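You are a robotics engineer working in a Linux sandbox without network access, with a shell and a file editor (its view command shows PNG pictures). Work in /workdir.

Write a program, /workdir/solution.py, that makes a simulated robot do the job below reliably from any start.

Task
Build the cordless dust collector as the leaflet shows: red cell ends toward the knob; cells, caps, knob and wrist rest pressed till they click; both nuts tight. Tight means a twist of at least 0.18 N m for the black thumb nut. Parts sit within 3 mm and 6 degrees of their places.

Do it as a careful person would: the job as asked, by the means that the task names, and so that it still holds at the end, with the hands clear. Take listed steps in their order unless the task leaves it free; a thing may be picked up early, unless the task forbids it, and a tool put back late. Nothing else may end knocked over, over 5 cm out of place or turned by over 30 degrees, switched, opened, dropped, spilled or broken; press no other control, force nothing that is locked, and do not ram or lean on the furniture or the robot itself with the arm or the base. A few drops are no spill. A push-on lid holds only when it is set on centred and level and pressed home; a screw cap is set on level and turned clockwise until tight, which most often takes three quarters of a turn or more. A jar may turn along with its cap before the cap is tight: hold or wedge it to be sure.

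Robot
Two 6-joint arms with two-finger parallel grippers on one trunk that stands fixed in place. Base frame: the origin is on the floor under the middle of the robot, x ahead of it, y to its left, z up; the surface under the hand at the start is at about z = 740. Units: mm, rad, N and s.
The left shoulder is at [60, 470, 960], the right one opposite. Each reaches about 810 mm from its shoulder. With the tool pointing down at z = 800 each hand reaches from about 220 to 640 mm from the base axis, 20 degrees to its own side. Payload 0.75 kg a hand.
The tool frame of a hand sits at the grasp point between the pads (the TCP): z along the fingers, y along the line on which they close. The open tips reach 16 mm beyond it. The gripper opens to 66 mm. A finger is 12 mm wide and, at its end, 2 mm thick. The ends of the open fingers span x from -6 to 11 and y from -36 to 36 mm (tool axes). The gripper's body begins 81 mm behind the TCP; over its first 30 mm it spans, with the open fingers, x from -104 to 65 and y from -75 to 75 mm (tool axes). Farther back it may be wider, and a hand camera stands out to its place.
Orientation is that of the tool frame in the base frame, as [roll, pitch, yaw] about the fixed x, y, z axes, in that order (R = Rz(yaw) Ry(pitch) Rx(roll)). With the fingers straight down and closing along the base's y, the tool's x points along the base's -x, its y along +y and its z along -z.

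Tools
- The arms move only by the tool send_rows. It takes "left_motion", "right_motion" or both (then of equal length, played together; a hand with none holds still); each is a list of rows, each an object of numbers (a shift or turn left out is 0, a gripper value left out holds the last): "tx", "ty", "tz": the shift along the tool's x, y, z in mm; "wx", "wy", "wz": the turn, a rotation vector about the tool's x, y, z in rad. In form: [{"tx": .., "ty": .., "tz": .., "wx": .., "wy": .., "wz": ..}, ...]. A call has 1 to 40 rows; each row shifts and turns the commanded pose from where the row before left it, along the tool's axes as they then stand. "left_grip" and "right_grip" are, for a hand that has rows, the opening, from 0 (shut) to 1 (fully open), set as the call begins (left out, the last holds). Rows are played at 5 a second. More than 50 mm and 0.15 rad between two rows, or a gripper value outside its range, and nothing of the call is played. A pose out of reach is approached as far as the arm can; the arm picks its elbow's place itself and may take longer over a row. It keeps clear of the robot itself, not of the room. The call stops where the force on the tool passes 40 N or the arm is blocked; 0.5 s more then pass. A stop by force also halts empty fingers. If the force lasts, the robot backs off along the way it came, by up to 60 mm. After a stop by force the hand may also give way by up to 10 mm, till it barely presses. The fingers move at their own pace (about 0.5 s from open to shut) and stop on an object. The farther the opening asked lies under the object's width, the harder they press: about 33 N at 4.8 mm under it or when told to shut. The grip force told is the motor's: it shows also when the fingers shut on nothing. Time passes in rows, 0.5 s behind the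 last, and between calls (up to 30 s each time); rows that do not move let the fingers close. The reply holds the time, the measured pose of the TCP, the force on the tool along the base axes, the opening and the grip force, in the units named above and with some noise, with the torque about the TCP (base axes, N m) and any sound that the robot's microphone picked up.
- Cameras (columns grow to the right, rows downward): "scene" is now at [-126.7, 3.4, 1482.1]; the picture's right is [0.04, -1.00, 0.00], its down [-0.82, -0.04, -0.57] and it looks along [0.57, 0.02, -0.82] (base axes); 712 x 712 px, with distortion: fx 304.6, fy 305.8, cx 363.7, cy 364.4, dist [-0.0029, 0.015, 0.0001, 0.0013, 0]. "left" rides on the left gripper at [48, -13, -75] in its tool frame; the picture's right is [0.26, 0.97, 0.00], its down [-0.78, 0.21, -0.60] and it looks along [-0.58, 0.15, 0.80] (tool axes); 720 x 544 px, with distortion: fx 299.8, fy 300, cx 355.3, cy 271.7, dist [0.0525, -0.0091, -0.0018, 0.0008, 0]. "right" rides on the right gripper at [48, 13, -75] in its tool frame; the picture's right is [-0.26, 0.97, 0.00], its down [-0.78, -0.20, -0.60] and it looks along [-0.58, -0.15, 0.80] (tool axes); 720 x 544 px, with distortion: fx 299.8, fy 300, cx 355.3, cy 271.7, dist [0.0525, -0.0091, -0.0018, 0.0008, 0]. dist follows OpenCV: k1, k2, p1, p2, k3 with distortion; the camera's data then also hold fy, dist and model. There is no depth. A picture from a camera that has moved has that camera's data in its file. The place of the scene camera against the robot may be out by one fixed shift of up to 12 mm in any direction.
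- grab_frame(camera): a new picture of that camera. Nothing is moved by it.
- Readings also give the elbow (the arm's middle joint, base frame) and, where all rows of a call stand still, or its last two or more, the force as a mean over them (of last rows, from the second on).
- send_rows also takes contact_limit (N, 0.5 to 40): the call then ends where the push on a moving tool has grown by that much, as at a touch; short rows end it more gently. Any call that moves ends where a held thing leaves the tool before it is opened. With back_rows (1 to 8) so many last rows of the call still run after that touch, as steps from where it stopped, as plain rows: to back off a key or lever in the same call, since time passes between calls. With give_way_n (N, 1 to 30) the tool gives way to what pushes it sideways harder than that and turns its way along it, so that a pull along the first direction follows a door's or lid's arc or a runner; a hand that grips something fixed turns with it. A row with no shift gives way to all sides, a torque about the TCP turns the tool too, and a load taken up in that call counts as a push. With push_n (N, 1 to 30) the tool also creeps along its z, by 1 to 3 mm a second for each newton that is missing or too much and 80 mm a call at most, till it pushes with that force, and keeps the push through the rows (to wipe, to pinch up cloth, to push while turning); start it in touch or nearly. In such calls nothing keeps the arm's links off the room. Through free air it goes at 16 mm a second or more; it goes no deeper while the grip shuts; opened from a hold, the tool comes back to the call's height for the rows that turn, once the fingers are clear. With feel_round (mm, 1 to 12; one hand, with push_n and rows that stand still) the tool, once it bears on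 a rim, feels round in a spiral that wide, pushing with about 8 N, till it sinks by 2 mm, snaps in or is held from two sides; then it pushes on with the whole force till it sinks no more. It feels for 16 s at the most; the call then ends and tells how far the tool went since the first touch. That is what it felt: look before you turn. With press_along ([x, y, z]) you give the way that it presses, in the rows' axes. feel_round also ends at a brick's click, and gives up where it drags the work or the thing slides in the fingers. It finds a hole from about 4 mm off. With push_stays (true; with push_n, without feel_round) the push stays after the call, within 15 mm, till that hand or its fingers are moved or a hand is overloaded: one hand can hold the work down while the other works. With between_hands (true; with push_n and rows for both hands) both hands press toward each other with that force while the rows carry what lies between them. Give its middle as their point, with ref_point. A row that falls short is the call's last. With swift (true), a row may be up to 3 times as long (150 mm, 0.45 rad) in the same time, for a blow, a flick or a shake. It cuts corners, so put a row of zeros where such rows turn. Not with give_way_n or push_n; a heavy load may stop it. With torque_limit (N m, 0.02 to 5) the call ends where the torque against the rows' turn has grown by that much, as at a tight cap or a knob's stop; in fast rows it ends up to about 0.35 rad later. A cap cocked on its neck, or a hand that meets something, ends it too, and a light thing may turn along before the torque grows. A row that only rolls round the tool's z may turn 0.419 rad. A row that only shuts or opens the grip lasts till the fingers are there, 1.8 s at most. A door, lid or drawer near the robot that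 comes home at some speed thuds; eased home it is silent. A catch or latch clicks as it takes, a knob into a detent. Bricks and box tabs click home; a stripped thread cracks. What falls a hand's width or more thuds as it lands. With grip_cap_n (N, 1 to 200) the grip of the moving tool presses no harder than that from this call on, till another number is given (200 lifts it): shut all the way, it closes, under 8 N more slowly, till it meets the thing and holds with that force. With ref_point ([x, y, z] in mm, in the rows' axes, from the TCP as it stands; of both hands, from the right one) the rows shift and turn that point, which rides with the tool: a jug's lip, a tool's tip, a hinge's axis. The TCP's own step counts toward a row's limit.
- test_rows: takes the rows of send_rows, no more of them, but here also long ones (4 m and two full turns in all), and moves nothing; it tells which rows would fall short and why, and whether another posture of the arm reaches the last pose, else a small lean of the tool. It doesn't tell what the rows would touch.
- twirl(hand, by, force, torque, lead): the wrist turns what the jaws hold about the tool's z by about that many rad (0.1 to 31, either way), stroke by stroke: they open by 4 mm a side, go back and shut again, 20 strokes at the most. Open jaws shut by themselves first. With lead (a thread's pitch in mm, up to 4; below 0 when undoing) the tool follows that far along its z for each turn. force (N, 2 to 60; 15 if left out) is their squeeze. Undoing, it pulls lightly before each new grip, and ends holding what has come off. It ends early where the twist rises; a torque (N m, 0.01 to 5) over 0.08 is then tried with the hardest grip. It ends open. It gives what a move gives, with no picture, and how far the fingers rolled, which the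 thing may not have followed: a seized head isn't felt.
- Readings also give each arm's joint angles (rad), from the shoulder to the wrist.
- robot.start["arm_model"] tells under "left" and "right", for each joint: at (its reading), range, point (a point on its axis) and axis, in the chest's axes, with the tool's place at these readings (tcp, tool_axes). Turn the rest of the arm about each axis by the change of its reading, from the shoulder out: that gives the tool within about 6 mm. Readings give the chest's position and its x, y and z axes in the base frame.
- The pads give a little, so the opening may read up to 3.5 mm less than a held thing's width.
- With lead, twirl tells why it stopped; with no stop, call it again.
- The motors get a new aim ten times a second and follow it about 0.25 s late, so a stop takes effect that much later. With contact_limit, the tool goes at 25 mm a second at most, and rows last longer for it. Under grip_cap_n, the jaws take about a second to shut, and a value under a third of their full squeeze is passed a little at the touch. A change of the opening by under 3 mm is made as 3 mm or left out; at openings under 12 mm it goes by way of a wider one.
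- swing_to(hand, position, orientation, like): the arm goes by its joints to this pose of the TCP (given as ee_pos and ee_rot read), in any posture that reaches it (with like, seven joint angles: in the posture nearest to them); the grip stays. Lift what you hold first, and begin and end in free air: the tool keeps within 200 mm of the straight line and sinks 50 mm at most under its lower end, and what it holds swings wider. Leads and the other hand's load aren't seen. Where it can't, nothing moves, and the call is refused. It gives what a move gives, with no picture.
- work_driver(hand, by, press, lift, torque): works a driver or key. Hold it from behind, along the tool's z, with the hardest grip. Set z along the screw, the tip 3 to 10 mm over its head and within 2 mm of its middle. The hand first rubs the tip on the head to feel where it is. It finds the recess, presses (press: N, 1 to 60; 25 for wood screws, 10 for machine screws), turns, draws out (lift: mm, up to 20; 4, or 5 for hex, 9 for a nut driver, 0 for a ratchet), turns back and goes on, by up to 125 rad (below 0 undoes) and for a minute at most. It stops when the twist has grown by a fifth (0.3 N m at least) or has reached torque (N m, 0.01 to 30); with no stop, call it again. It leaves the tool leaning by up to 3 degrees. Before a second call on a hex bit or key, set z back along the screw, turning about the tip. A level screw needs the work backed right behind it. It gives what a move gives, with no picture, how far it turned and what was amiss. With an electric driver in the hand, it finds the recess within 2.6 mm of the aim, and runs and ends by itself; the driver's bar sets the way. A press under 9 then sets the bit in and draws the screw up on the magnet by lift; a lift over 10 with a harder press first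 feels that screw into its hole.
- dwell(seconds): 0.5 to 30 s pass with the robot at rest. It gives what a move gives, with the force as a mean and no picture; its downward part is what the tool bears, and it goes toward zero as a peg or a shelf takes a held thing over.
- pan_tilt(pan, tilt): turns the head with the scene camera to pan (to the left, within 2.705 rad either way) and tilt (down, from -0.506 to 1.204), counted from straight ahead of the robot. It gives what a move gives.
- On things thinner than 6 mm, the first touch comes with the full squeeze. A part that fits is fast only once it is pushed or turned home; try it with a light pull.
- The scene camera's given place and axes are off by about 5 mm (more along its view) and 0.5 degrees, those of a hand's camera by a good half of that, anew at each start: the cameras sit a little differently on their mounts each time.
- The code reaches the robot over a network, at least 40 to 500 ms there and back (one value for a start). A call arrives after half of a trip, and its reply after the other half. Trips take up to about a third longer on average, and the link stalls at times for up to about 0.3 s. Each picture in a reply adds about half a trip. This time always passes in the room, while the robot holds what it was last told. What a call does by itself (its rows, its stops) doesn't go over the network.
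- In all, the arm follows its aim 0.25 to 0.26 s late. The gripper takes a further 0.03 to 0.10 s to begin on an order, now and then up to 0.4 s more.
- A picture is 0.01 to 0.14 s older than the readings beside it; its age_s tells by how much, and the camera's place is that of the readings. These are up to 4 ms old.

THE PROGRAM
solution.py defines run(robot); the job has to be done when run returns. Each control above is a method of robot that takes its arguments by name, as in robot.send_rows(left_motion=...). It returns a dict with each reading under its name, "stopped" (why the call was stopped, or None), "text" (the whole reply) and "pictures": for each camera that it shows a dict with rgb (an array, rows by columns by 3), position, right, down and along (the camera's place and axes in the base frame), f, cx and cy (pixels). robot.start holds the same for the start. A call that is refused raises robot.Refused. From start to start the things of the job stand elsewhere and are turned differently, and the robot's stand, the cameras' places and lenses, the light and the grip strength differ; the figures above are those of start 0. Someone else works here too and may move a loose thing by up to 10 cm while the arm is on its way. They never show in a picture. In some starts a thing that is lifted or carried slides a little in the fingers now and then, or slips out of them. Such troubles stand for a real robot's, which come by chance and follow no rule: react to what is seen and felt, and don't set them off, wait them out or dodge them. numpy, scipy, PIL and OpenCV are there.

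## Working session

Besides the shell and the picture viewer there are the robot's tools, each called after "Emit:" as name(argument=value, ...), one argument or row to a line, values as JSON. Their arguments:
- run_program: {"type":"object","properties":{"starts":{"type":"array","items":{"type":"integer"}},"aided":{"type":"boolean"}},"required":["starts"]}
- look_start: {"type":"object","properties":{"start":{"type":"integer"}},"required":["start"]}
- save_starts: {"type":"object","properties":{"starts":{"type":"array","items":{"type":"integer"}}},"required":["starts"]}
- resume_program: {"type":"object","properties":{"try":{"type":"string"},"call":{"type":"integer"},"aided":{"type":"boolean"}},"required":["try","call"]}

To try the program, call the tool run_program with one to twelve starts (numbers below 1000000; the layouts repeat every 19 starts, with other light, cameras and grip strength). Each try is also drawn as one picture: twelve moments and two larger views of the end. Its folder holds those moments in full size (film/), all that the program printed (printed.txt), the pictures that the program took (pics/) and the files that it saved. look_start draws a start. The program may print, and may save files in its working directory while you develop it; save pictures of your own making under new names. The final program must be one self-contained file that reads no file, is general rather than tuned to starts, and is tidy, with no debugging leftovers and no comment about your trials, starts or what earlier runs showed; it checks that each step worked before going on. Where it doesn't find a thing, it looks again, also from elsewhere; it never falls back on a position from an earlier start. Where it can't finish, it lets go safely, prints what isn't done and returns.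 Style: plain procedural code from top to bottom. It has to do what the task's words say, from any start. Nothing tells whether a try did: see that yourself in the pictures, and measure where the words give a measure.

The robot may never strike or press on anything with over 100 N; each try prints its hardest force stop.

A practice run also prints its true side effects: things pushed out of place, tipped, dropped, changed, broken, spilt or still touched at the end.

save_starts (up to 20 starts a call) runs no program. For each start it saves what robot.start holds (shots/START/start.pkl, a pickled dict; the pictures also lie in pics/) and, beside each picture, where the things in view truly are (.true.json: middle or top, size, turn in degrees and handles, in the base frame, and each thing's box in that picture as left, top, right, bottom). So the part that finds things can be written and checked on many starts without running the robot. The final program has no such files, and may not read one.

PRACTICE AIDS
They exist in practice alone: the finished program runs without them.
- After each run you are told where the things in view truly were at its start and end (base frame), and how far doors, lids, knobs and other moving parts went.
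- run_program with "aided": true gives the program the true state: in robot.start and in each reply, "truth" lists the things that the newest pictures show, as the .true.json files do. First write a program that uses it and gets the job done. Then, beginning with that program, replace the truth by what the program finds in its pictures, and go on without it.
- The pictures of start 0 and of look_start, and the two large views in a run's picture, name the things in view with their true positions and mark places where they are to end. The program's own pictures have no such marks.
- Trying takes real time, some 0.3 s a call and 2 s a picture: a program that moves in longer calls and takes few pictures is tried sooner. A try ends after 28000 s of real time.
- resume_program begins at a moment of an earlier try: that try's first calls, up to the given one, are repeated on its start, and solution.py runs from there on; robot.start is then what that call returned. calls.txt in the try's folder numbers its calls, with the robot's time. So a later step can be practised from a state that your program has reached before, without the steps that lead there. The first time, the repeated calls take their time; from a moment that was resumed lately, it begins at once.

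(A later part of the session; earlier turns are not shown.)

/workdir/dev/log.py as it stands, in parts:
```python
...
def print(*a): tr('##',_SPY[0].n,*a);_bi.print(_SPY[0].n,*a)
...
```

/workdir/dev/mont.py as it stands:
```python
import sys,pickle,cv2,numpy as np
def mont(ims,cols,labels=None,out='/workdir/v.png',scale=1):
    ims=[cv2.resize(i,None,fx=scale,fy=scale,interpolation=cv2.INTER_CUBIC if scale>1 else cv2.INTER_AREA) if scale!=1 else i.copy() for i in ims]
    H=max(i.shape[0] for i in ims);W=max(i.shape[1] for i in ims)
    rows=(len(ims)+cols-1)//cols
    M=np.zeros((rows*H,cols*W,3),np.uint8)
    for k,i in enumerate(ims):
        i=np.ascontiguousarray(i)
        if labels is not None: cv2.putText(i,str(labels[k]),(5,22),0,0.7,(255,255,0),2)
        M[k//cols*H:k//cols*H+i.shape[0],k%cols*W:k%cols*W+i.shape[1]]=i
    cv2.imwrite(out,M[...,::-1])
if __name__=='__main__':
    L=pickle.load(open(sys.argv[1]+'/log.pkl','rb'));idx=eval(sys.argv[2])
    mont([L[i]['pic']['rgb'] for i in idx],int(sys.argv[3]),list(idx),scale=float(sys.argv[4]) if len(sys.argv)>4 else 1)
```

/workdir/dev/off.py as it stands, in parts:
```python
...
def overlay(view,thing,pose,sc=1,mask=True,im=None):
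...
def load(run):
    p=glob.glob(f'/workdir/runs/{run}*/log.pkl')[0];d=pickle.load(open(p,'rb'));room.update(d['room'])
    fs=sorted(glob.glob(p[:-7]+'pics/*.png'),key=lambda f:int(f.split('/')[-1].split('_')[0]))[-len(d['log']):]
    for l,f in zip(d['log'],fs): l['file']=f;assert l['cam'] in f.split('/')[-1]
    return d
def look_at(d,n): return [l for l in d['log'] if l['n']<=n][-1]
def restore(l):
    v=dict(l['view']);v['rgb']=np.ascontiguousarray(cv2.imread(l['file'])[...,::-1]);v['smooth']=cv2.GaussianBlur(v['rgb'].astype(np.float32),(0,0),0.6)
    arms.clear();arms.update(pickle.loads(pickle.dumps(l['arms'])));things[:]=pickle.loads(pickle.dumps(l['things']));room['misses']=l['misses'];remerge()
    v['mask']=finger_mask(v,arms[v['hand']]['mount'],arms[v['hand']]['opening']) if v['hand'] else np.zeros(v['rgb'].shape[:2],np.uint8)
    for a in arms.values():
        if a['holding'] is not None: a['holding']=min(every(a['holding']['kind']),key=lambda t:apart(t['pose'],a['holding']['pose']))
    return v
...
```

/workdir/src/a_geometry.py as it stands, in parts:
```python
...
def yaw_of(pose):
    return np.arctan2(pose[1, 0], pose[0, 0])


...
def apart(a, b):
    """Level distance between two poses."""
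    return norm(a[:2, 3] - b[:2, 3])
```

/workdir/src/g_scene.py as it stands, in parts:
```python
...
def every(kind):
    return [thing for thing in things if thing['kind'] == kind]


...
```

```bash
cd /workdir && ls dev && cat dev/mk.sh dev/log.py dev/state.py dev/trace.py dev/main.py dev/ed.py dev/see.py dev/off.py dev/build.py; ls runs | tail -20; df -h /workdir | tail -1
```

```text
D12.pkl
Ts0.pkl
Ts1.pkl
Ts2.pkl
V19.pkl
adj.py
ba.py
ba0.py
ba1.py
ba2.py
build.py
cal0.py
cal12.pkl
cp.pkl
ed.py
fing.py
id0.py
id1.py
id2.py
lay.py
lay2.py
lib0.py
log.py
main.py
mk.sh
mkcp.py
mont.py
off.py
p26.sh
see.py
state.py
t1.py
t10.py
t11.py
t12.py
t13.py
t14.py
t15.py
t16.py
t17.py
t18.py
t19.py
t2.py
t20.py
t21.py
t22.py
t23.py
t24.py
t25.py
t26.py
t27.py
t28.py
t29.py
t3.py
t30.py
t31.py
t32.py
t33.py
t34.py
t35.py
t36.py
t37.py
t38.py
t39.py
t4.py
t5.py
t6.py
t7.py
t7b.py
t8.py
t9.py
t9b.py
trace.py
trk0.py
vis0.py
x1.py
x10.py
x11.py
x12.py
x13.py
x14.py
x15.py
x2.py
x3.py
x4.py
x5.py
x6.py
x7.py
x8.py
x9.py
cd /workdir; python3 dev/build.py dev/log.py dev/state.py dev/trace.py "$@" dev/main.py; python3 -m py_compile solution.py && echo built
import pickle as _pk, time as _tm, copy as _cp
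np.set_printoptions(suppress=True,linewidth=170,precision=2)
LOG=[];CALLS=[]
import builtins as _bi
_TR=open('trace.txt','w')
def tr(*a,**k): _bi.print(*a,file=_TR,flush=True,**k)
def print(*a): tr('##',_SPY[0].n,*a);_bi.print(_SPY[0].n,*a)
_SPY=[]
class Spy:
    def __init__(s,r): s.r=r;s.start=r.start;s.Refused=r.Refused;s.n=0;s.last=r.start;s.truth=r.start.get('truth');_SPY.append(s)
    def __getattr__(s,k):
        f=getattr(s.r,k)
        def g(**a):
            s.n+=1;r=f(**a)
            if r.get('truth'): s.truth=r['truth']
            if 'clock' in r: s.last=r
            CALLS.append(dict(n=s.n,name=k,args={a_:b for a_,b in a.items() if not a_.endswith('motion')},reply={a_:b for a_,b in r.items() if a_!='pictures'}))
            if k!='send_rows' and (r.get('stopped') or 'heard' in r.get('text','')): tr('  STOP',s.n,k,r.get('stopped'),[l for l in r['text'].split('\n') if 'heard' in l])
            return r
        return g
_look=look
def look(robot,camera):
    v=_look(robot,camera)
    LOG.append(dict(n=robot.n,cam=camera,misses=_cp.deepcopy(room['misses']),view={k:x for k,x in v.items() if k not in('smooth','rgb','mask')},arms=_cp.deepcopy(arms),things=_cp.deepcopy(things),truth=robot.truth,fits=[]))
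    return v
_fit=fit
def fit(view,thing,pose,*a,**k):
    r=_fit(view,thing,pose,*a,**k)
    if LOG: LOG[-1]['fits'].append(dict(i=[j for j,t in enumerate(things) if t is thing],kind=thing['kind'],prior=pose,**r))
    return r
def dump(**k): _pk.dump(dict(log=LOG,calls=CALLS,plays=PLAYS,room=room,**k),open('log.pkl','wb'))
_play=play
PLAYS=[]
def play(robot,hand,aims,opening=None,**o):
    q0=arms[hand]['q'].copy();r=_play(robot,hand,aims,opening,**o)
    PLAYS.append(dict(n=robot.n,hand=hand,q0=q0,aims=[joints_for(hand,a) for a in aims],q=arms[hand]['q'].copy(),force=arms[hand]['force'],stopped=r['stopped'],trim=arms[hand]['trim'],clock=r['clock'],text=r['text']))
    return r
import base64 as _b64, zlib as _zl
def checkpoint(robot,name):
    _pk.dump(dict(n=robot.n,arms=arms,things=things,room=room,extra=EXTRA),open(f'cp_{name}.pkl','wb'))
EXTRA={}
def resume(robot):
    d=_pk.loads(_zl.decompress(_b64.b64decode(STATE)));arms.update(d['arms']);things[:]=d['things'];room.update(d['room']);room.setdefault('misses',[]);EXTRA.update(d['extra']);robot.n=d['n'];remerge();[a.setdefault('clicked',False) for a in arms.values()]
def err(hand,goal):
    t=tool(hand);return np.r_[t[:3,3]-goal[:3,3],np.degrees(Rotation.from_matrix(t[:3,:3]@goal[:3,:3].T).as_rotvec())]
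def remerge():
    SHAPES['base']=base_shape()
    if not every('base'): return
    b=every('base')[0];parts=b.pop('parts',[])
    for k,s in parts: build_in(dict(kind=k),s)
def _f(a): return '['+' '.join(f'{x:.1f}' for x in np.ravel(a))+']'
def _d(a,b): return _f(vector_of(inv(a)@b)*[1,1,1,57.3,57.3,57.3])
GOAL={}
def _wrap(name,after,before=None):
    f=globals()[name]
    def g(*a,**k):
        c=before(*a,**k) if before else None
        r=f(*a,**k);after(r,c,*a,**k);return r
    globals()[name]=g
def _best(): F=LOG[-1]['fits'];return max([f for f in F if f['kind']==F[-1]['kind']],key=share_of)
def _lastfit(): f=_best();return f"{f['share']:.2f}/{f['count']}"
def _nm(r,c,kind): tr(f"PLAN {kind} cost {r['cost']:.1f}",*([r['hand'],'lean',round(np.degrees(np.arccos(-r['up'][2,2]))),_f(r['thing']['pose'][:2,3]),'->','stop' if r['stop'] is not None else '',_f(r['seat'][:2,3]),'call',_SPY[0].n,'t',_SPY[0].last['clock']] if 'hand' in r else []))
_wrap('next_move',_nm)
_wrap('best_drag',lambda r,c,*a:tr('DRAG?',np.round(r[0],1),r[1],r[2],np.degrees(r[3]).round(1)))
_wrap('drag_base',lambda r,c,robot,m,sh,t:tr(' dragged',_f((every('base')[0]['pose']@at(*SHAFTS[m])-c@at(*SHAFTS[m]))[:2,3]),np.degrees(wrap(yaw_of(every('base')[0]['pose'])-yaw_of(c))).round(1)),lambda *a:every('base')[0]['pose'])
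_wrap('notice',lambda r,c,v,t,reach:reach>12 and (not r or _best()['share']<.75 or apart(c,t['pose'])>8) and tr(' notice',t['kind'],r,_lastfit(),_f(t['pose'][:3,3]-c[:3,3])),lambda v,t,reach:t['pose'])
_wrap('grasp',lambda r,c,robot,h,k,p:(abs(err(h,p)[:3]).max()>1.5 or k not in ('rotor','cap')) and tr(' grasp',robot.n,_f(err(h,p)),arms[h]['opening']))
def _big(a,b,t,r): v=abs(vector_of(inv(a)@b));return v[:3].max()>t or v[3:].max()>np.radians(r)
def _sh(r,c,v,h):
    if _best()['share']<.65 or _big(c,arms[h]['hold'],2,2): tr('  held',_lastfit(),_d(c,arms[h]['hold']))
_wrap('see_held',_sh,lambda v,h:arms[h]['hold'])
def _nb(r,c,v,reach=0):
    if _best()['share']<.6 or _big(c,every('base')[0]['pose'],2,.7): tr('  base',_lastfit(),_d(c,every('base')[0]['pose']))
_wrap('notice_base',_nb,lambda v,reach=0:every('base')[0]['pose'])
def _aa(r,c,robot,h,seat): GOAL[h]=r;e=err(h,r);e[2]<4 and tr('  at',_f(e))
_wrap('aim_at',_aa)
_wrap('push',lambda r,c,robot,h,g,f,**k:tr(f'  push {f}',robot.n,_f(c),'->',_f(err(h,GOAL.get(h,g))[:3]),'F',_f(arms[h]['force'])),lambda robot,h,g,f,**k:err(h,GOAL.get(h,g))[:3])
_KEYS=('clock','left_','right_','left j','right j','chest','head')
def _pl(r,c,robot,h,*a,**k):
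    t=[l for l in r['text'].split('\n') if l.strip() and not l.startswith(_KEYS)]
    if t: tr('  TEXT',robot.n,' | '.join(t).replace('; the commanded pose is now the measured one','').replace('it sank and bears again, or is held from two sides','sank').replace('tool went since the first touch','').replace('stopped in row','row')[:330])
_wrap('play',_pl)
_wrap('sway',lambda r,c,robot,h,g,t:tr(f'  sway {t}',robot.n,_f(c),'->',_f(err(h,GOAL.get(h,g))),'F',_f(arms[h]['force'])),lambda robot,h,g,t:err(h,GOAL.get(h,g))[:3])
_wrap('off_seat',lambda r,c,robot,h,t,seat:tr('  off_seat',robot.n,t['kind'],round(r,1),_lastfit(),_d(every('base')[0]['pose']@seat,LOG[-1]['fits'][-1]['pose']),'clicked' if arms[h]['clicked'] else ''))
_wrap('poke',lambda r,c,robot,h,t:tr('  poked',robot.n,arms[h]['clicked']))
_wrap('longest_stroke',lambda r,c,p:tr('STROKE',r[0],round(np.degrees(np.arccos(-r[1][0][2,2]))),len(r[1])*.07))
def _fo(r,c,robot,h,poses,gently):
    n=[t for t in every('nut') if t.get('threaded')][0];b=every('base')[0]['pose']
    tq=[round(k['reply'][h+'_ft_torque'][2],2) for k in CALLS if k['n']>c[1]]
    tr('  stroke',robot.n,f"h {(inv(b@n['seat'])@n['pose'])[2,3]:.1f}",_lastfit(),f"turned {(.3-yaw_of(tool(h)@inv(c[0])))%(2*PI)-.3:.2f}",r,'tq',*tq,'moved',_f((tool(h)@at(z=13.3)-c[0]@at(z=13.3))[:3,3]),'base',_f(np.r_[b[:2,3],np.degrees(yaw_of(b))]))
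_wrap('turn_nut',_fo,lambda robot,h,*a,**k:(tool(h),robot.n))
_wrap('find_missing',lambda r,c,v,kinds:len(things)>c and tr('FOUND',v['hand'],*[t['kind']+_f(t['pose'][:3,3]) for t in things[c:]]),lambda v,k:len(things))
_wrap('learn_arms',lambda r,c,*a:tr('CALIB',len(r),_f(np.sqrt((r**2).mean(0)))))
_wrap('trace_base',lambda r,c,v:tr('TRACED',_d(c,every('base')[0]['pose'])),lambda v:every('base')[0]['pose'])
import traceback as _tb
_run,_persist,_get_ready,_arrange=run,persist,get_ready,arrange
def persist(robot,step,*a):
    r=_persist(robot,step,*a);checkpoint(robot,robot.n);tr('CP',robot.n,step.__name__,*a[:1]);return r
def get_ready(robot):
    if 'STATE' in globals(): resume(robot)
    else: _get_ready(robot)
def arrange(robot,kinds,later):
    if not EXTRA.get(kinds): _arrange(robot,kinds,later)
    EXTRA[kinds]=True
def run(robot):
    robot=Spy(robot);t0=_tm.process_time()
    try: _run(robot)
    except Exception: print('CRASH',_tb.format_exc()[-900:])
    finally: dump();tr('cpu',_tm.process_time()-t0)
def sub(p,a,b):
    s=open(p).read();assert s.count(a)>=1,(p,a);open(p,'w').write(s.replace(a,b))
def cut(p,a,b,new):
    s=open(p).read();i=s.index(a);j=s.index(b,i) if b else len(s);open(p,'w').write(s[:i]+new+s[j:])
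import glob
A,B,C,D,E,F,G,H,I,J=[glob.glob(f'/workdir/src/{c}_*.py')[0] for c in 'abcdefghij']
from off import *
# see.py run idx[,idx] [crop half]
d=load(sys.argv[1]);ims=[];half=int(sys.argv[3]) if len(sys.argv)>3 else 0
for i in map(int,sys.argv[2].split(',')):
    l=look_at(d,i);v=restore(l);sc=2 if 0<half<200 else 1;im=None;ctr=None
    for f in l['fits']:
        if f['i']:
            t=min(every(f['kind']),key=lambda t:apart(t['pose'],f['pose']));t['pose']=f['pose'];im=overlay(v,t,f['pose'],sc,im=im)
            if ctr is None: ctr=pixels(v,f['pose'][:3,3])
        print(i,'call',l['n'],f['kind'],round(f['share'],2),f['count'])
    if im is None: im=cv2.resize(v['rgb'],None,fx=sc,fy=sc)
    if half:
        c=np.clip(ctr if ctr is not None else [360,300],half,np.array(v['rgb'].shape[1::-1])-half).astype(int);im=im[(c[1]-half)*sc:(c[1]+half)*sc,(c[0]-half)*sc:(c[0]+half)*sc]
    ims.append(im)
h=max(i.shape[0] for i in ims)
cv2.imwrite('/workdir/v.png',np.hstack([np.pad(i,((0,h-i.shape[0]),(0,0),(0,0))) for i in ims])[...,::-1])
import sys,pickle,time,json,glob;sys.path.insert(0,'/workdir/dev')
import build
from mont import mont
exec(compile(build.core(),'core','exec'))
np.set_printoptions(suppress=True,linewidth=170,precision=2)
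def newarms():
    for h in HANDS: arms[h]=dict(offset=np.zeros(6),shift=np.zeros(3),mount=MOUNT[h],trim=np.zeros(6))
def overlay(view,thing,pose,sc=1,mask=True,im=None):
    e=outline(view,thing,pose,gap=3)
    if im is None:
        im=cv2.resize(view['rgb'],None,fx=sc,fy=sc,interpolation=cv2.INTER_CUBIC)
        if mask:
            c,_=cv2.findContours(cv2.resize(view['mask'],None,fx=sc,fy=sc),cv2.RETR_LIST,cv2.CHAIN_APPROX_NONE);cv2.drawContours(im,c,-1,(255,255,0),1)
    if len(e['spots']):
        o,c=find_edges(view,e,2)
        for u,k in zip(e['spots'],c&(abs(o)<1.2)): cv2.circle(im,tuple(np.round((u+.5)*sc-.5).astype(int)),1 if sc>1 else 0,(0,255,0) if k else (255,0,255),-1)
    return im
def load(run):
    p=glob.glob(f'/workdir/runs/{run}*/log.pkl')[0];d=pickle.load(open(p,'rb'));room.update(d['room'])
    fs=sorted(glob.glob(p[:-7]+'pics/*.png'),key=lambda f:int(f.split('/')[-1].split('_')[0]))[-len(d['log']):]
    for l,f in zip(d['log'],fs): l['file']=f;assert l['cam'] in f.split('/')[-1]
    return d
def look_at(d,n): return [l for l in d['log'] if l['n']<=n][-1]
def restore(l):
    v=dict(l['view']);v['rgb']=np.ascontiguousarray(cv2.imread(l['file'])[...,::-1]);v['smooth']=cv2.GaussianBlur(v['rgb'].astype(np.float32),(0,0),0.6)
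    arms.clear();arms.update(pickle.loads(pickle.dumps(l['arms'])));things[:]=pickle.loads(pickle.dumps(l['things']));room['misses']=l['misses'];remerge()
    v['mask']=finger_mask(v,arms[v['hand']]['mount'],arms[v['hand']]['opening']) if v['hand'] else np.zeros(v['rgb'].shape[:2],np.uint8)
    for a in arms.values():
        if a['holding'] is not None: a['holding']=min(every(a['holding']['kind']),key=lambda t:apart(t['pose'],a['holding']['pose']))
    return v
def remerge():
    SHAPES['base']=base_shape()
    if not every('base'): return
    for k,s in every('base')[0].pop('parts',[]): build_in(dict(kind=k),s)
import glob,sys,base64,zlib
def core(): return '\n\n\n'.join(open(f).read().strip() for f in sorted(glob.glob('/workdir/src/?_*.py')))+'\n'
if __name__=='__main__':
    s=core()
    for f in sys.argv[1:]:
        if f.endswith('.pkl'): s+='\nSTATE='+repr(base64.b64encode(zlib.compress(open(f,'rb').read())))
        else: s+='\n'+open(f).read()
    open('/workdir/solution.py','w').write(s.rstrip()+'\n')
030_start0
031_start0
032_start0
033_start0
034_start39
034_start42
034_start45
034_start49
035_start40
035_start41
035_start43
035_start44
035_start45
035_start46
035_start47
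035_start48
035_start49
035_start50
035_start51
035_start55
/dev/vda        252G  4.0G   78G   5% /
```

```bash
cd /workdir && ls runs/035_start41 | head -40; grep -n "PLAN grille" runs/035_start41/trace.txt | head; awk '/PLAN housing/{p=1} p' runs/035_start41/trace.txt | head -110
```

```text
calls.txt
cp_118.pkl
cp_145.pkl
cp_171.pkl
cp_198.pkl
cp_237.pkl
cp_263.pkl
cp_28.pkl
cp_290.pkl
cp_316.pkl
cp_345.pkl
cp_379.pkl
cp_39.pkl
cp_405.pkl
cp_67.pkl
cp_94.pkl
film
film.png
log.pkl
pics
printed.txt
solution.py
trace.txt
113:PLAN grille cost 0.1 left lean 0 [320.0 336.0] ->  [-18.0 40.0] call 405 t 754.0
166:PLAN grille cost 0.1 left lean 1 [325.1 339.0] ->  [-18.0 40.0] call 541 t 1127.7
215:PLAN grille cost 0.1 left lean 1 [325.0 338.8] ->  [-18.0 40.0] call 677 t 1480.9
265:PLAN grille cost 0.1 left lean 1 [326.1 335.8] ->  [-18.0 40.0] call 799 t 1803.5
306:PLAN grille cost 0.1 left lean 1 [327.0 333.2] ->  [-18.0 40.0] call 923 t 2119.1
348:PLAN grille cost 0.1 left lean 1 [326.3 330.4] ->  [-18.0 40.0] call 1046 t 2431.3
391:PLAN grille cost 0.1 left lean 1 [326.9 327.8] ->  [-18.0 40.0] call 1167 t 2742.2
434:PLAN grille cost 0.1 left lean 1 [328.7 332.2] ->  [-18.0 40.0] call 1288 t 3054.5
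PLAN housing cost 0.2 left lean 0 [542.0 344.0] ->  [-18.0 40.0] call 345 t 649.2
 notice housing True 0.98/208 [2.1 -10.0 1.7]
 grasp 355 [-1.5 -1.2 -1.1 -0.1 0.1 0.1] 3.4
  push 5 367 [0.7 0.3 84.4] -> [0.4 1.1 80.3] F [1.4 -3.6 0.9]
  push 4 375 [1.2 0.8 0.6] -> [1.1 1.1 -0.2] F [-1.9 2.5 5.9]
  off_seat 379 housing 0.8 0.96/154 [-0.2 0.7 -0.0 -0.0 -0.0 0.1] 
CP 379 install housing
PLAN filter cost 0.2 left lean 0 [428.0 336.0] ->  [-18.0 40.0] call 379 t 710.1
 grasp 385 [1.1 -0.3 1.0 0.0 0.2 -0.2] 4.8
  push 5 397 [-0.2 1.1 26.1] -> [-1.8 2.1 19.9] F [-2.4 4.7 1.6]
  push 4 401 [0.2 -0.3 1.3] -> [0.3 -0.4 1.1] F [6.6 -7.3 10.8]
  off_seat 405 filter 1.2 0.99/106 [0.8 -0.9 0.5 0.2 -0.2 0.0] 
CP 405 install filter
PLAN grille cost 0.1 left lean 0 [320.0 336.0] ->  [-18.0 40.0] call 405 t 754.0
 grasp 410 [0.3 -0.9 0.2 -0.1 -0.3 -0.4] 7.3
  held 0.62/167 [0.0 -0.4 -0.3 -0.1 0.1 0.0]
  base 0.50/19 [-0.0 0.6 0.4 0.1 0.1 0.0]
  held 0.80/214 [-6.9 0.1 0.1 0.2 -0.2 -0.2]
  push 5 422 [1.1 -2.3 15.0] -> [1.1 -2.3 14.9] F [-2.4 3.7 6.7]
  TEXT 423 the left : [-0.7, 1.1, -1.0]
  held 0.75/208 [20.9 -0.0 0.6 0.2 0.7 0.1]
  base 0.55/21 [-0.0 0.6 -0.1 0.0 0.0 0.1]
  push 5 433 [-7.8 -5.0 14.5] -> [-7.5 -4.5 11.2] F [-5.5 0.8 7.2]
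  sway 0.04 436 [-6.7 -5.9 8.4] -> [-3.6 -3.3 7.7 -0.3 -0.6 -1.0] F [0.5 -6.1 3.2]
  sway 0.06 438 [-3.3 -4.3 7.6] -> [-2.2 -2.6 7.1 -0.1 -0.5 -0.7] F [0.2 -3.4 1.3]
  held 0.71/188 [-11.1 -0.1 0.7 0.1 -3.9 -0.1]
  base 0.18/7 [-0.0 -0.2 0.3 -0.0 0.0 0.0]
  push 5 447 [1.4 -1.7 14.7] -> [1.5 -1.6 14.7] F [3.7 -5.4 10.3]
  TEXT 448 the left : [-12.7, 2.1, -7.6] | row 3 (left hand): sank
  held 0.84/229 [0.5 0.2 1.2 0.0 -2.8 -0.4]
  base 0.30/16 [-0.2 -0.2 -0.1 0.0 -0.0 -0.1]
  sway 0.04 451 [-3.0 -3.0 7.5] -> [-2.8 -2.5 7.6 -0.1 0.3 -0.6] F [-3.7 6.8 10.0]
  sway 0.06 453 [-2.8 -2.7 7.6] -> [-2.6 -2.3 7.7 0.0 0.2 -0.6] F [-4.3 8.9 9.4]
  held 0.65/173 [0.6 -0.2 0.9 -0.2 -0.4 -0.4]
  base 0.24/9 [-0.0 -0.2 0.0 0.0 -0.0 -0.1]
  push 5 463 [-3.4 -1.6 12.6] -> [-3.2 -0.8 9.5] F [-3.2 2.3 4.3]
  sway 0.04 465 [-3.0 -1.0 8.7] -> [-2.7 -0.9 8.7 -0.1 0.2 -0.4] F [-8.2 9.3 7.7]
  sway 0.06 467 [-2.5 -1.0 8.6] -> [-1.9 -1.2 8.5 -0.3 0.3 -0.3] F [-8.4 10.2 8.4]
  held 0.80/211 [1.7 0.1 -0.5 0.2 -3.5 0.7]
  base 0.24/9 [-0.0 -0.6 -0.0 0.0 0.0 0.0]
  push 5 476 [9.7 4.8 15.6] -> [9.2 4.2 15.0] F [1.7 -0.6 6.6]
  TEXT 477 the left : [-0.7, 3.8, -7.1] | row 3 (left hand): sank
  base 0.37/22 [0.0 0.5 0.1 -0.0 -0.0 -0.2]
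  sway 0.04 480 [8.3 3.9 7.4] -> [7.9 4.4 7.1 0.2 -0.1 0.5] F [-2.4 10.1 8.1]
  sway 0.06 482 [8.0 3.6 6.8] -> [6.8 3.8 7.0 -0.1 -0.2 0.5] F [-1.8 7.9 8.4]
  held 0.72/194 [-1.7 0.0 0.7 -0.3 4.0 -0.3]
  base 0.35/13 [0.0 -0.4 -0.0 0.0 0.0 -0.1]
  push 5 490 [1.2 -0.3 15.0] -> [1.2 -0.2 15.0] F [4.9 -5.5 11.6]
  TEXT 491 the left : [-12.3, 2.6, -7.0] | row 3 (left hand): sank
  held 0.82/221 [0.1 -0.1 0.0 -0.5 -2.6 -0.3]
  base 0.45/29 [-0.1 0.2 -0.1 -0.0 0.0 -0.1]
  sway 0.04 494 [-9.3 1.1 8.0] -> [-9.1 0.5 7.7 0.8 1.0 -0.5] F [-9.1 12.3 12.0]
  sway 0.06 496 [-8.9 0.4 7.7] -> [-7.8 1.0 7.8 1.0 0.9 -0.3] F [-7.3 10.5 15.1]
  held 0.83/222 [1.7 -0.0 -0.1 -0.5 -3.2 0.4]
  base 0.41/16 [-0.0 -0.4 -0.0 0.0 0.0 0.0]
  push 5 506 [1.0 -0.9 15.1] -> [1.1 -0.7 15.0] F [3.3 -2.5 8.3]
  TEXT 507 the left : [-7.4, 6.4, -6.9] | row 3 (left hand): sank
  base 0.29/15 [-0.6 0.3 -0.1 -0.0 0.0 0.2]
  sway 0.04 510 [-1.5 1.2 8.2] -> [-1.6 -1.3 8.3 -0.0 0.3 -0.6] F [-3.3 7.1 9.4]
  sway 0.06 512 [-1.5 -1.3 8.2] -> [-6.7 -2.9 7.9 -0.3 0.8 -0.5] F [-4.9 6.7 11.3]
  held 0.61/162 [0.5 0.3 0.6 0.0 -0.9 -0.8]
  base 0.34/13 [-0.0 -0.5 0.1 0.0 -0.0 0.1]
  push 5 522 [-1.7 -0.6 14.3] -> [-2.0 1.8 8.9] F [0.5 -2.3 4.0]
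  sway 0.04 524 [-1.4 -0.1 8.4] -> [-1.1 -0.6 8.6 -0.4 0.4 -0.7] F [-5.5 9.0 6.0]
  sway 0.06 526 [-1.1 -0.8 8.5] -> [-6.6 -2.5 8.4 -0.5 0.6 -0.9] F [-4.3 5.4 6.6]
## 528 Trying again: the grille does not go in.
PLAN grille cost 0.1 left lean 1 [325.1 339.0] ->  [-18.0 40.0] call 541 t 1127.7
 grasp 547 [-0.8 -0.7 0.9 -0.1 0.2 -0.1] 7.3
  held 0.64/172 [0.5 -0.1 0.1 0.1 -0.2 0.0]
  base 0.45/17 [0.0 -0.6 -0.0 0.0 -0.0 -0.1]
  held 0.78/208 [-7.0 -0.1 0.1 0.2 -0.1 -0.1]
  base 0.22/8 [-0.0 0.1 0.0 -0.0 -0.0 -0.1]
  push 5 559 [0.5 -0.6 14.9] -> [-0.8 0.2 10.1] F [2.0 -1.8 4.1]
  sway 0.04 561 [1.4 -1.8 8.1] -> [3.1 1.1 7.8 -0.1 -0.4 0.1] F [4.5 -3.9 4.0]
  sway 0.06 563 [4.0 0.0 7.8] -> [2.7 1.9 7.6 0.1 -0.2 0.1] F [2.1 -0.4 2.7]
  held 0.79/213 [7.9 -0.2 1.0 0.4 -4.1 -0.4]
  base 0.29/11 [-0.0 0.1 -0.0 0.0 0.0 0.1]
  push 5 570 [0.2 0.1 15.1] -> [0.3 0.1 15.1] F [-0.8 2.3 9.0]
  TEXT 571 the left : [-6.6, 5.4, -7.0] | row 3 (left hand): sank
  base 0.43/30 [-0.0 0.6 0.0 0.0 -0.0 -0.0]
  sway 0.04 574 [-1.4 -1.1 8.9] -> [-1.3 -1.3 8.4 -0.1 -0.1 -0.6] F [0.0 1.5 8.3]
  sway 0.06 576 [-1.0 -1.7 8.3] -> [-0.8 -0.4 7.3 0.1 0.0 -0.6] F [1.8 0.6 10.2]
  base 0.43/16 [-0.0 -0.2 -0.0 -0.0 0.0 0.1]
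  push 5 586 [-1.7 -1.2 13.0] -> [-1.3 0.2 8.9] F [2.5 -4.7 7.6]
  sway 0.04 588 [-1.1 -0.2 8.7] -> [-1.1 -1.9 8.4 -0.0 -0.1 -0.4] F [-6.3 8.9 7.1]
  sway 0.06 590 [-1.0 -2.4 8.4] -> [-0.8 -1.7 8.4 -0.1 0.0 -0.6] F [-5.7 7.5 6.4]
  base 0.34/13 [-0.0 -0.2 0.0 -0.0 0.0 0.1]
  push 5 599 [-1.6 -1.5 14.3] -> [-1.1 0.5 9.6] F [-2.0 -0.2 6.9]
  sway 0.04 601 [-0.8 -0.7 8.7] -> [-0.6 -1.2 8.9 -0.2 0.3 -0.0] F [-8.6 9.4 6.9]
  sway 0.06 603 [-0.5 -1.5 8.8] -> [-0.1 -1.1 8.9 -0.2 0.3 -0.1] F [-5.2 8.6 7.2]
  held 0.63/172 [1.1 -0.0 0.0 0.0 -0.8 0.3]
  base 0.37/14 [-0.0 -0.2 0.1 -0.0 -0.0 -0.1]
  push 5 612 [0.2 -1.1 15.6] -> [0.3 -1.0 15.6] F [2.6 -3.3 12.1]
  TEXT 613 the left : [-5.3, 4.5, -6.9] | row 3 (left hand): sank
  base 0.33/12 [-0.0 0.4 -0.1 0.0 0.0 0.2]
  sway 0.04 616 [-1.1 -2.3 8.8] -> [-1.2 -1.4 9.1 -0.1 -0.2 -0.6] F [-1.1 3.5 10.9]
  sway 0.06 618 [-1.1 -1.4 9.1] -> [-1.0 -1.7 9.1 0.0 0.1 -0.4] F [0.0 3.1 11.1]
  base 0.34/13 [-0.0 -0.2 0.0 0.0 -0.0 0.0]
  push 5 628 [-1.2 -1.1 13.0] -> [-1.0 1.2 9.0] F [3.1 -4.1 7.0]
  sway 0.04 630 [-1.0 -0.0 8.9] -> [-0.9 -1.0 8.6 -0.1 0.3 -0.2] F [-4.4 8.2 8.0]
  sway 0.06 632 [-0.8 -1.2 8.6] -> [-0.6 -0.9 8.7 -0.4 0.3 -0.2] F [-5.5 8.7 5.6]
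  base 0.26/10 [0.0 0.1 0.0 -0.0 -0.0 -0.0]
  push 5 641 [1.0 -0.1 15.7] -> [1.1 0.0 15.7] F [2.4 -2.5 11.4]
  TEXT 642 the left : [-5.7, 5.4, -7.1] | row 3 (left hand): sank
  base 0.34/16 [0.0 0.2 0.0 -0.0 -0.0 -0.1]
  sway 0.04 645 [-0.8 2.1 7.9] -> [-0.9 -1.1 8.0 0.1 0.1 -0.5] F [-2.2 6.9 8.0]
  sway 0.06 647 [-0.8 -1.1 8.0] -> [-0.8 -1.2 8.0 0.2 0.1 -0.3] F [-3.3 8.4 9.2]
  held 0.80/214 [0.6 0.0 0.2 0.5 -3.7 -1.0]
  base 0.32/12 [-0.0 -0.1 -0.0 0.0 0.0 -0.1]
  push 5 655 [-0.2 0.1 14.7] -> [0.0 0.3 14.7] F [1.2 0.4 9.7]
```

```bash
cd /workdir && python3 dev/see.py 035_start41 413,415,418 && python3 - <<'E'
import cv2
im=cv2.imread('/workdir/v.png');print(im.shape)
E
```

```text
413 call 412 grille 0.62 167
413 call 412 grille 0.61 165
413 call 412 grille 0.45 120
413 call 412 grille 0.51 141
413 call 412 grille 0.52 139
413 call 412 grille 0.57 147
413 call 412 grille 0.57 156
413 call 412 grille 0.51 140
415 call 415 grille 0.8 219
415 call 415 grille 0.63 167
415 call 415 grille 0.7 194
415 call 415 grille 0.68 183
415 call 415 grille 0.67 171
415 call 415 grille 0.69 189
415 call 415 grille 0.69 189
415 call 415 base 0.5 19
418 call 417 grille 0.75 202
418 call 417 grille 0.67 177
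418 call 417 grille 0.73 200
418 call 417 grille 0.8 214
418 call 417 grille 0.72 184
418 call 417 grille 0.74 205
418 call 417 grille 0.74 201
418 call 417 base 0.62 23
(544, 2160, 3)
```

View /workdir/v.png

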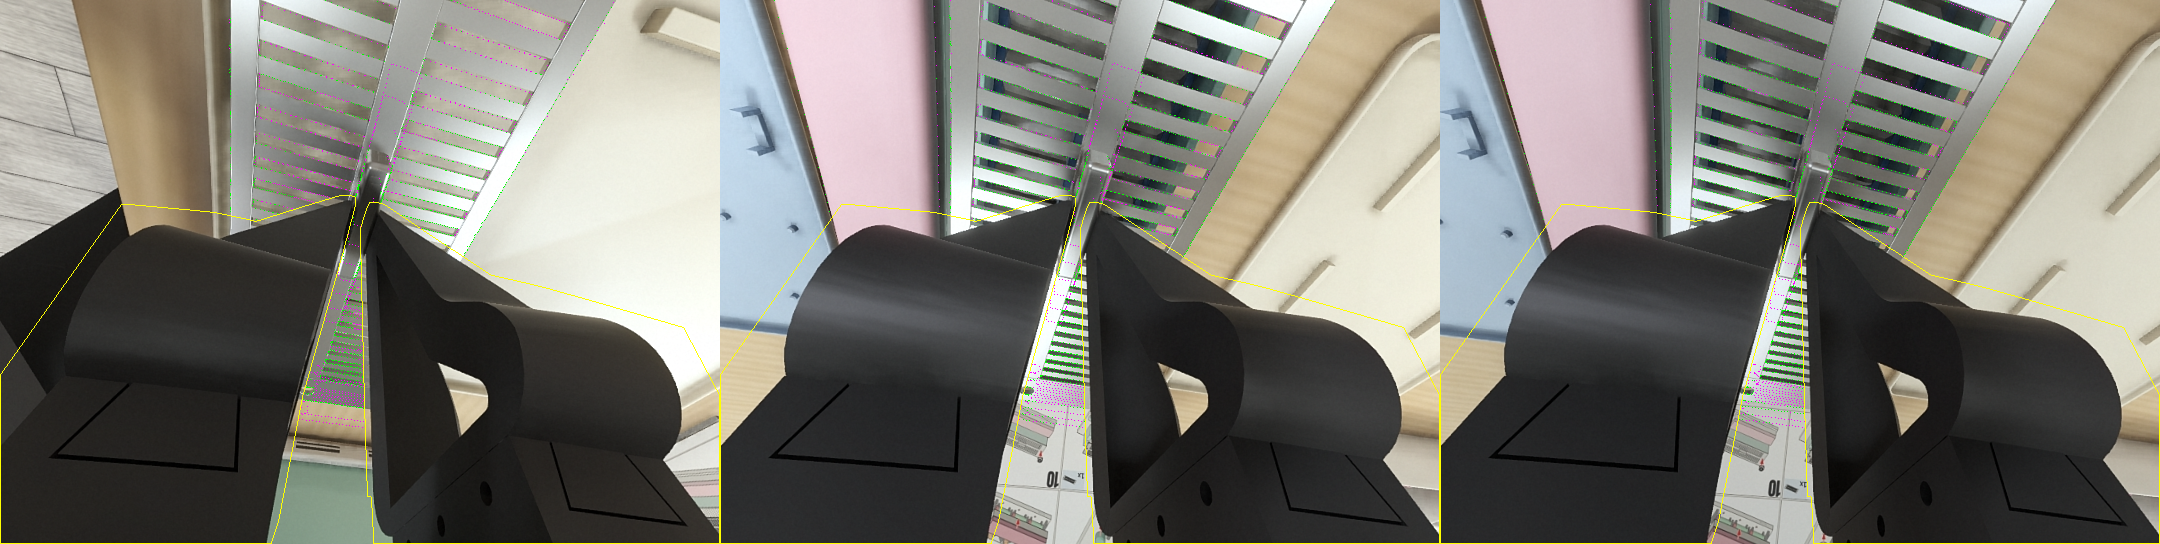

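```bash
cd /workdir && cat runs/035_start41/printed.txt | tail -60 | cut -c1-220; cat > dev/t40.py <<'E'
from off import *
d=load(sys.argv[1]);lo,hi,st=map(int,sys.argv[2:5])
for l in [l for l in d['log'] if lo<=l['n']<=hi][::st]:
    b=[t for t in l['things'] if t['kind']=='base'][0]['pose'];print(l['n'],l['cam'],b[:3,3],np.degrees(yaw_of(b)).round(1),[(f['kind'],round(f['share'],2),int(f['count'])) for f in l['fits'] if f['kind']=='base'])
E
python3 dev/t40.py 035_start41 370 1500 12
```

```text
207 Trying again: the cell slipped out.
528 Trying again: the grille does not go in.
664 Trying again: the grille does not go in.
786 Trying again: the grille does not go in.
912 Trying again: the grille does not go in.
1035 Trying again: the grille does not go in.
1156 Trying again: the grille does not go in.
1277 Trying again: the grille does not go in.
1391 Trying again: the grille does not go in.
1391 Gave up: the grille does not go in. Not fitted: grille, nut.
379 left [364.91  -1.44 759.97] -1.8 [('base', np.float64(0.9), 119)]
441 left [364.94  -0.63 759.75] -1.4 [('base', np.float64(0.18), 7)]
552 left [364.05  -2.18 759.97] -1.6 [('base', np.float64(0.45), 17)]
657 left [364.05  -2.3  759.99] -1.5 [('base', np.float64(0.37), 22)]
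753 left [346.37   3.83 763.88] -3.4 [('base', np.float64(0.03), 1)]
887 left [346.32   3.07 760.01] -3.8 [('base', np.float64(0.18), 7)]
1024 left [346.33   3.23 760.  ] -3.5 [('base', np.float64(0.42), 16)]
1169 left [346.32   3.06 759.98] -3.5 []
1295 left [346.2    1.17 760.05] -3.5 []
```

```bash
cd /workdir && ls /workdir/runs/035_start41/film | head -20; cat > dev/t41.py <<'E'
from off import *
d=load(sys.argv[1]);ims=[]
for n in map(int,sys.argv[2].split(',')):
    l=look_at(d,n);v=restore(l);im=None
    for k in sys.argv[3].split(','):
        F=[f for f in l['fits'] if f['kind']==k]
        if F:
            f=F[0];t=min(every(k),key=lambda t:apart(t['pose'],f['pose']));t['pose']=f['pose'];im=overlay(v,t,f['pose'],1,mask=False,im=im)
    if im is None: im=v['rgb'].copy()
    cv2.putText(im,str(l['n']),(5,25),0,.8,(255,0,0),2);ims.append(im)
h=max(i.shape[0] for i in ims);w=max(i.shape[1] for i in ims);ims=[np.pad(i,((0,h-i.shape[0]),(0,w-i.shape[1]),(0,0))) for i in ims]
c=2 if len(ims) in(2,4) else 3
while len(ims)%c and len(ims)>1: ims.append(ims[0]*0)
cv2.imwrite('/workdir/v.png',np.vstack([np.hstack(ims[i:i+c]) for i in range(0,len(ims),c)])[...,::-1])
E
python3 dev/t41.py 035_start41 405,552,576,590,603,753 grille,base
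```

```text
00_0s.png
01_88s.png
02_154s.png
03_319s.png
04_497s.png
05_847s.png
06_1062s.png
07_1472s.png
08_1825s.png
09_2497s.png
10_2930s.png
11_3357s.png
```

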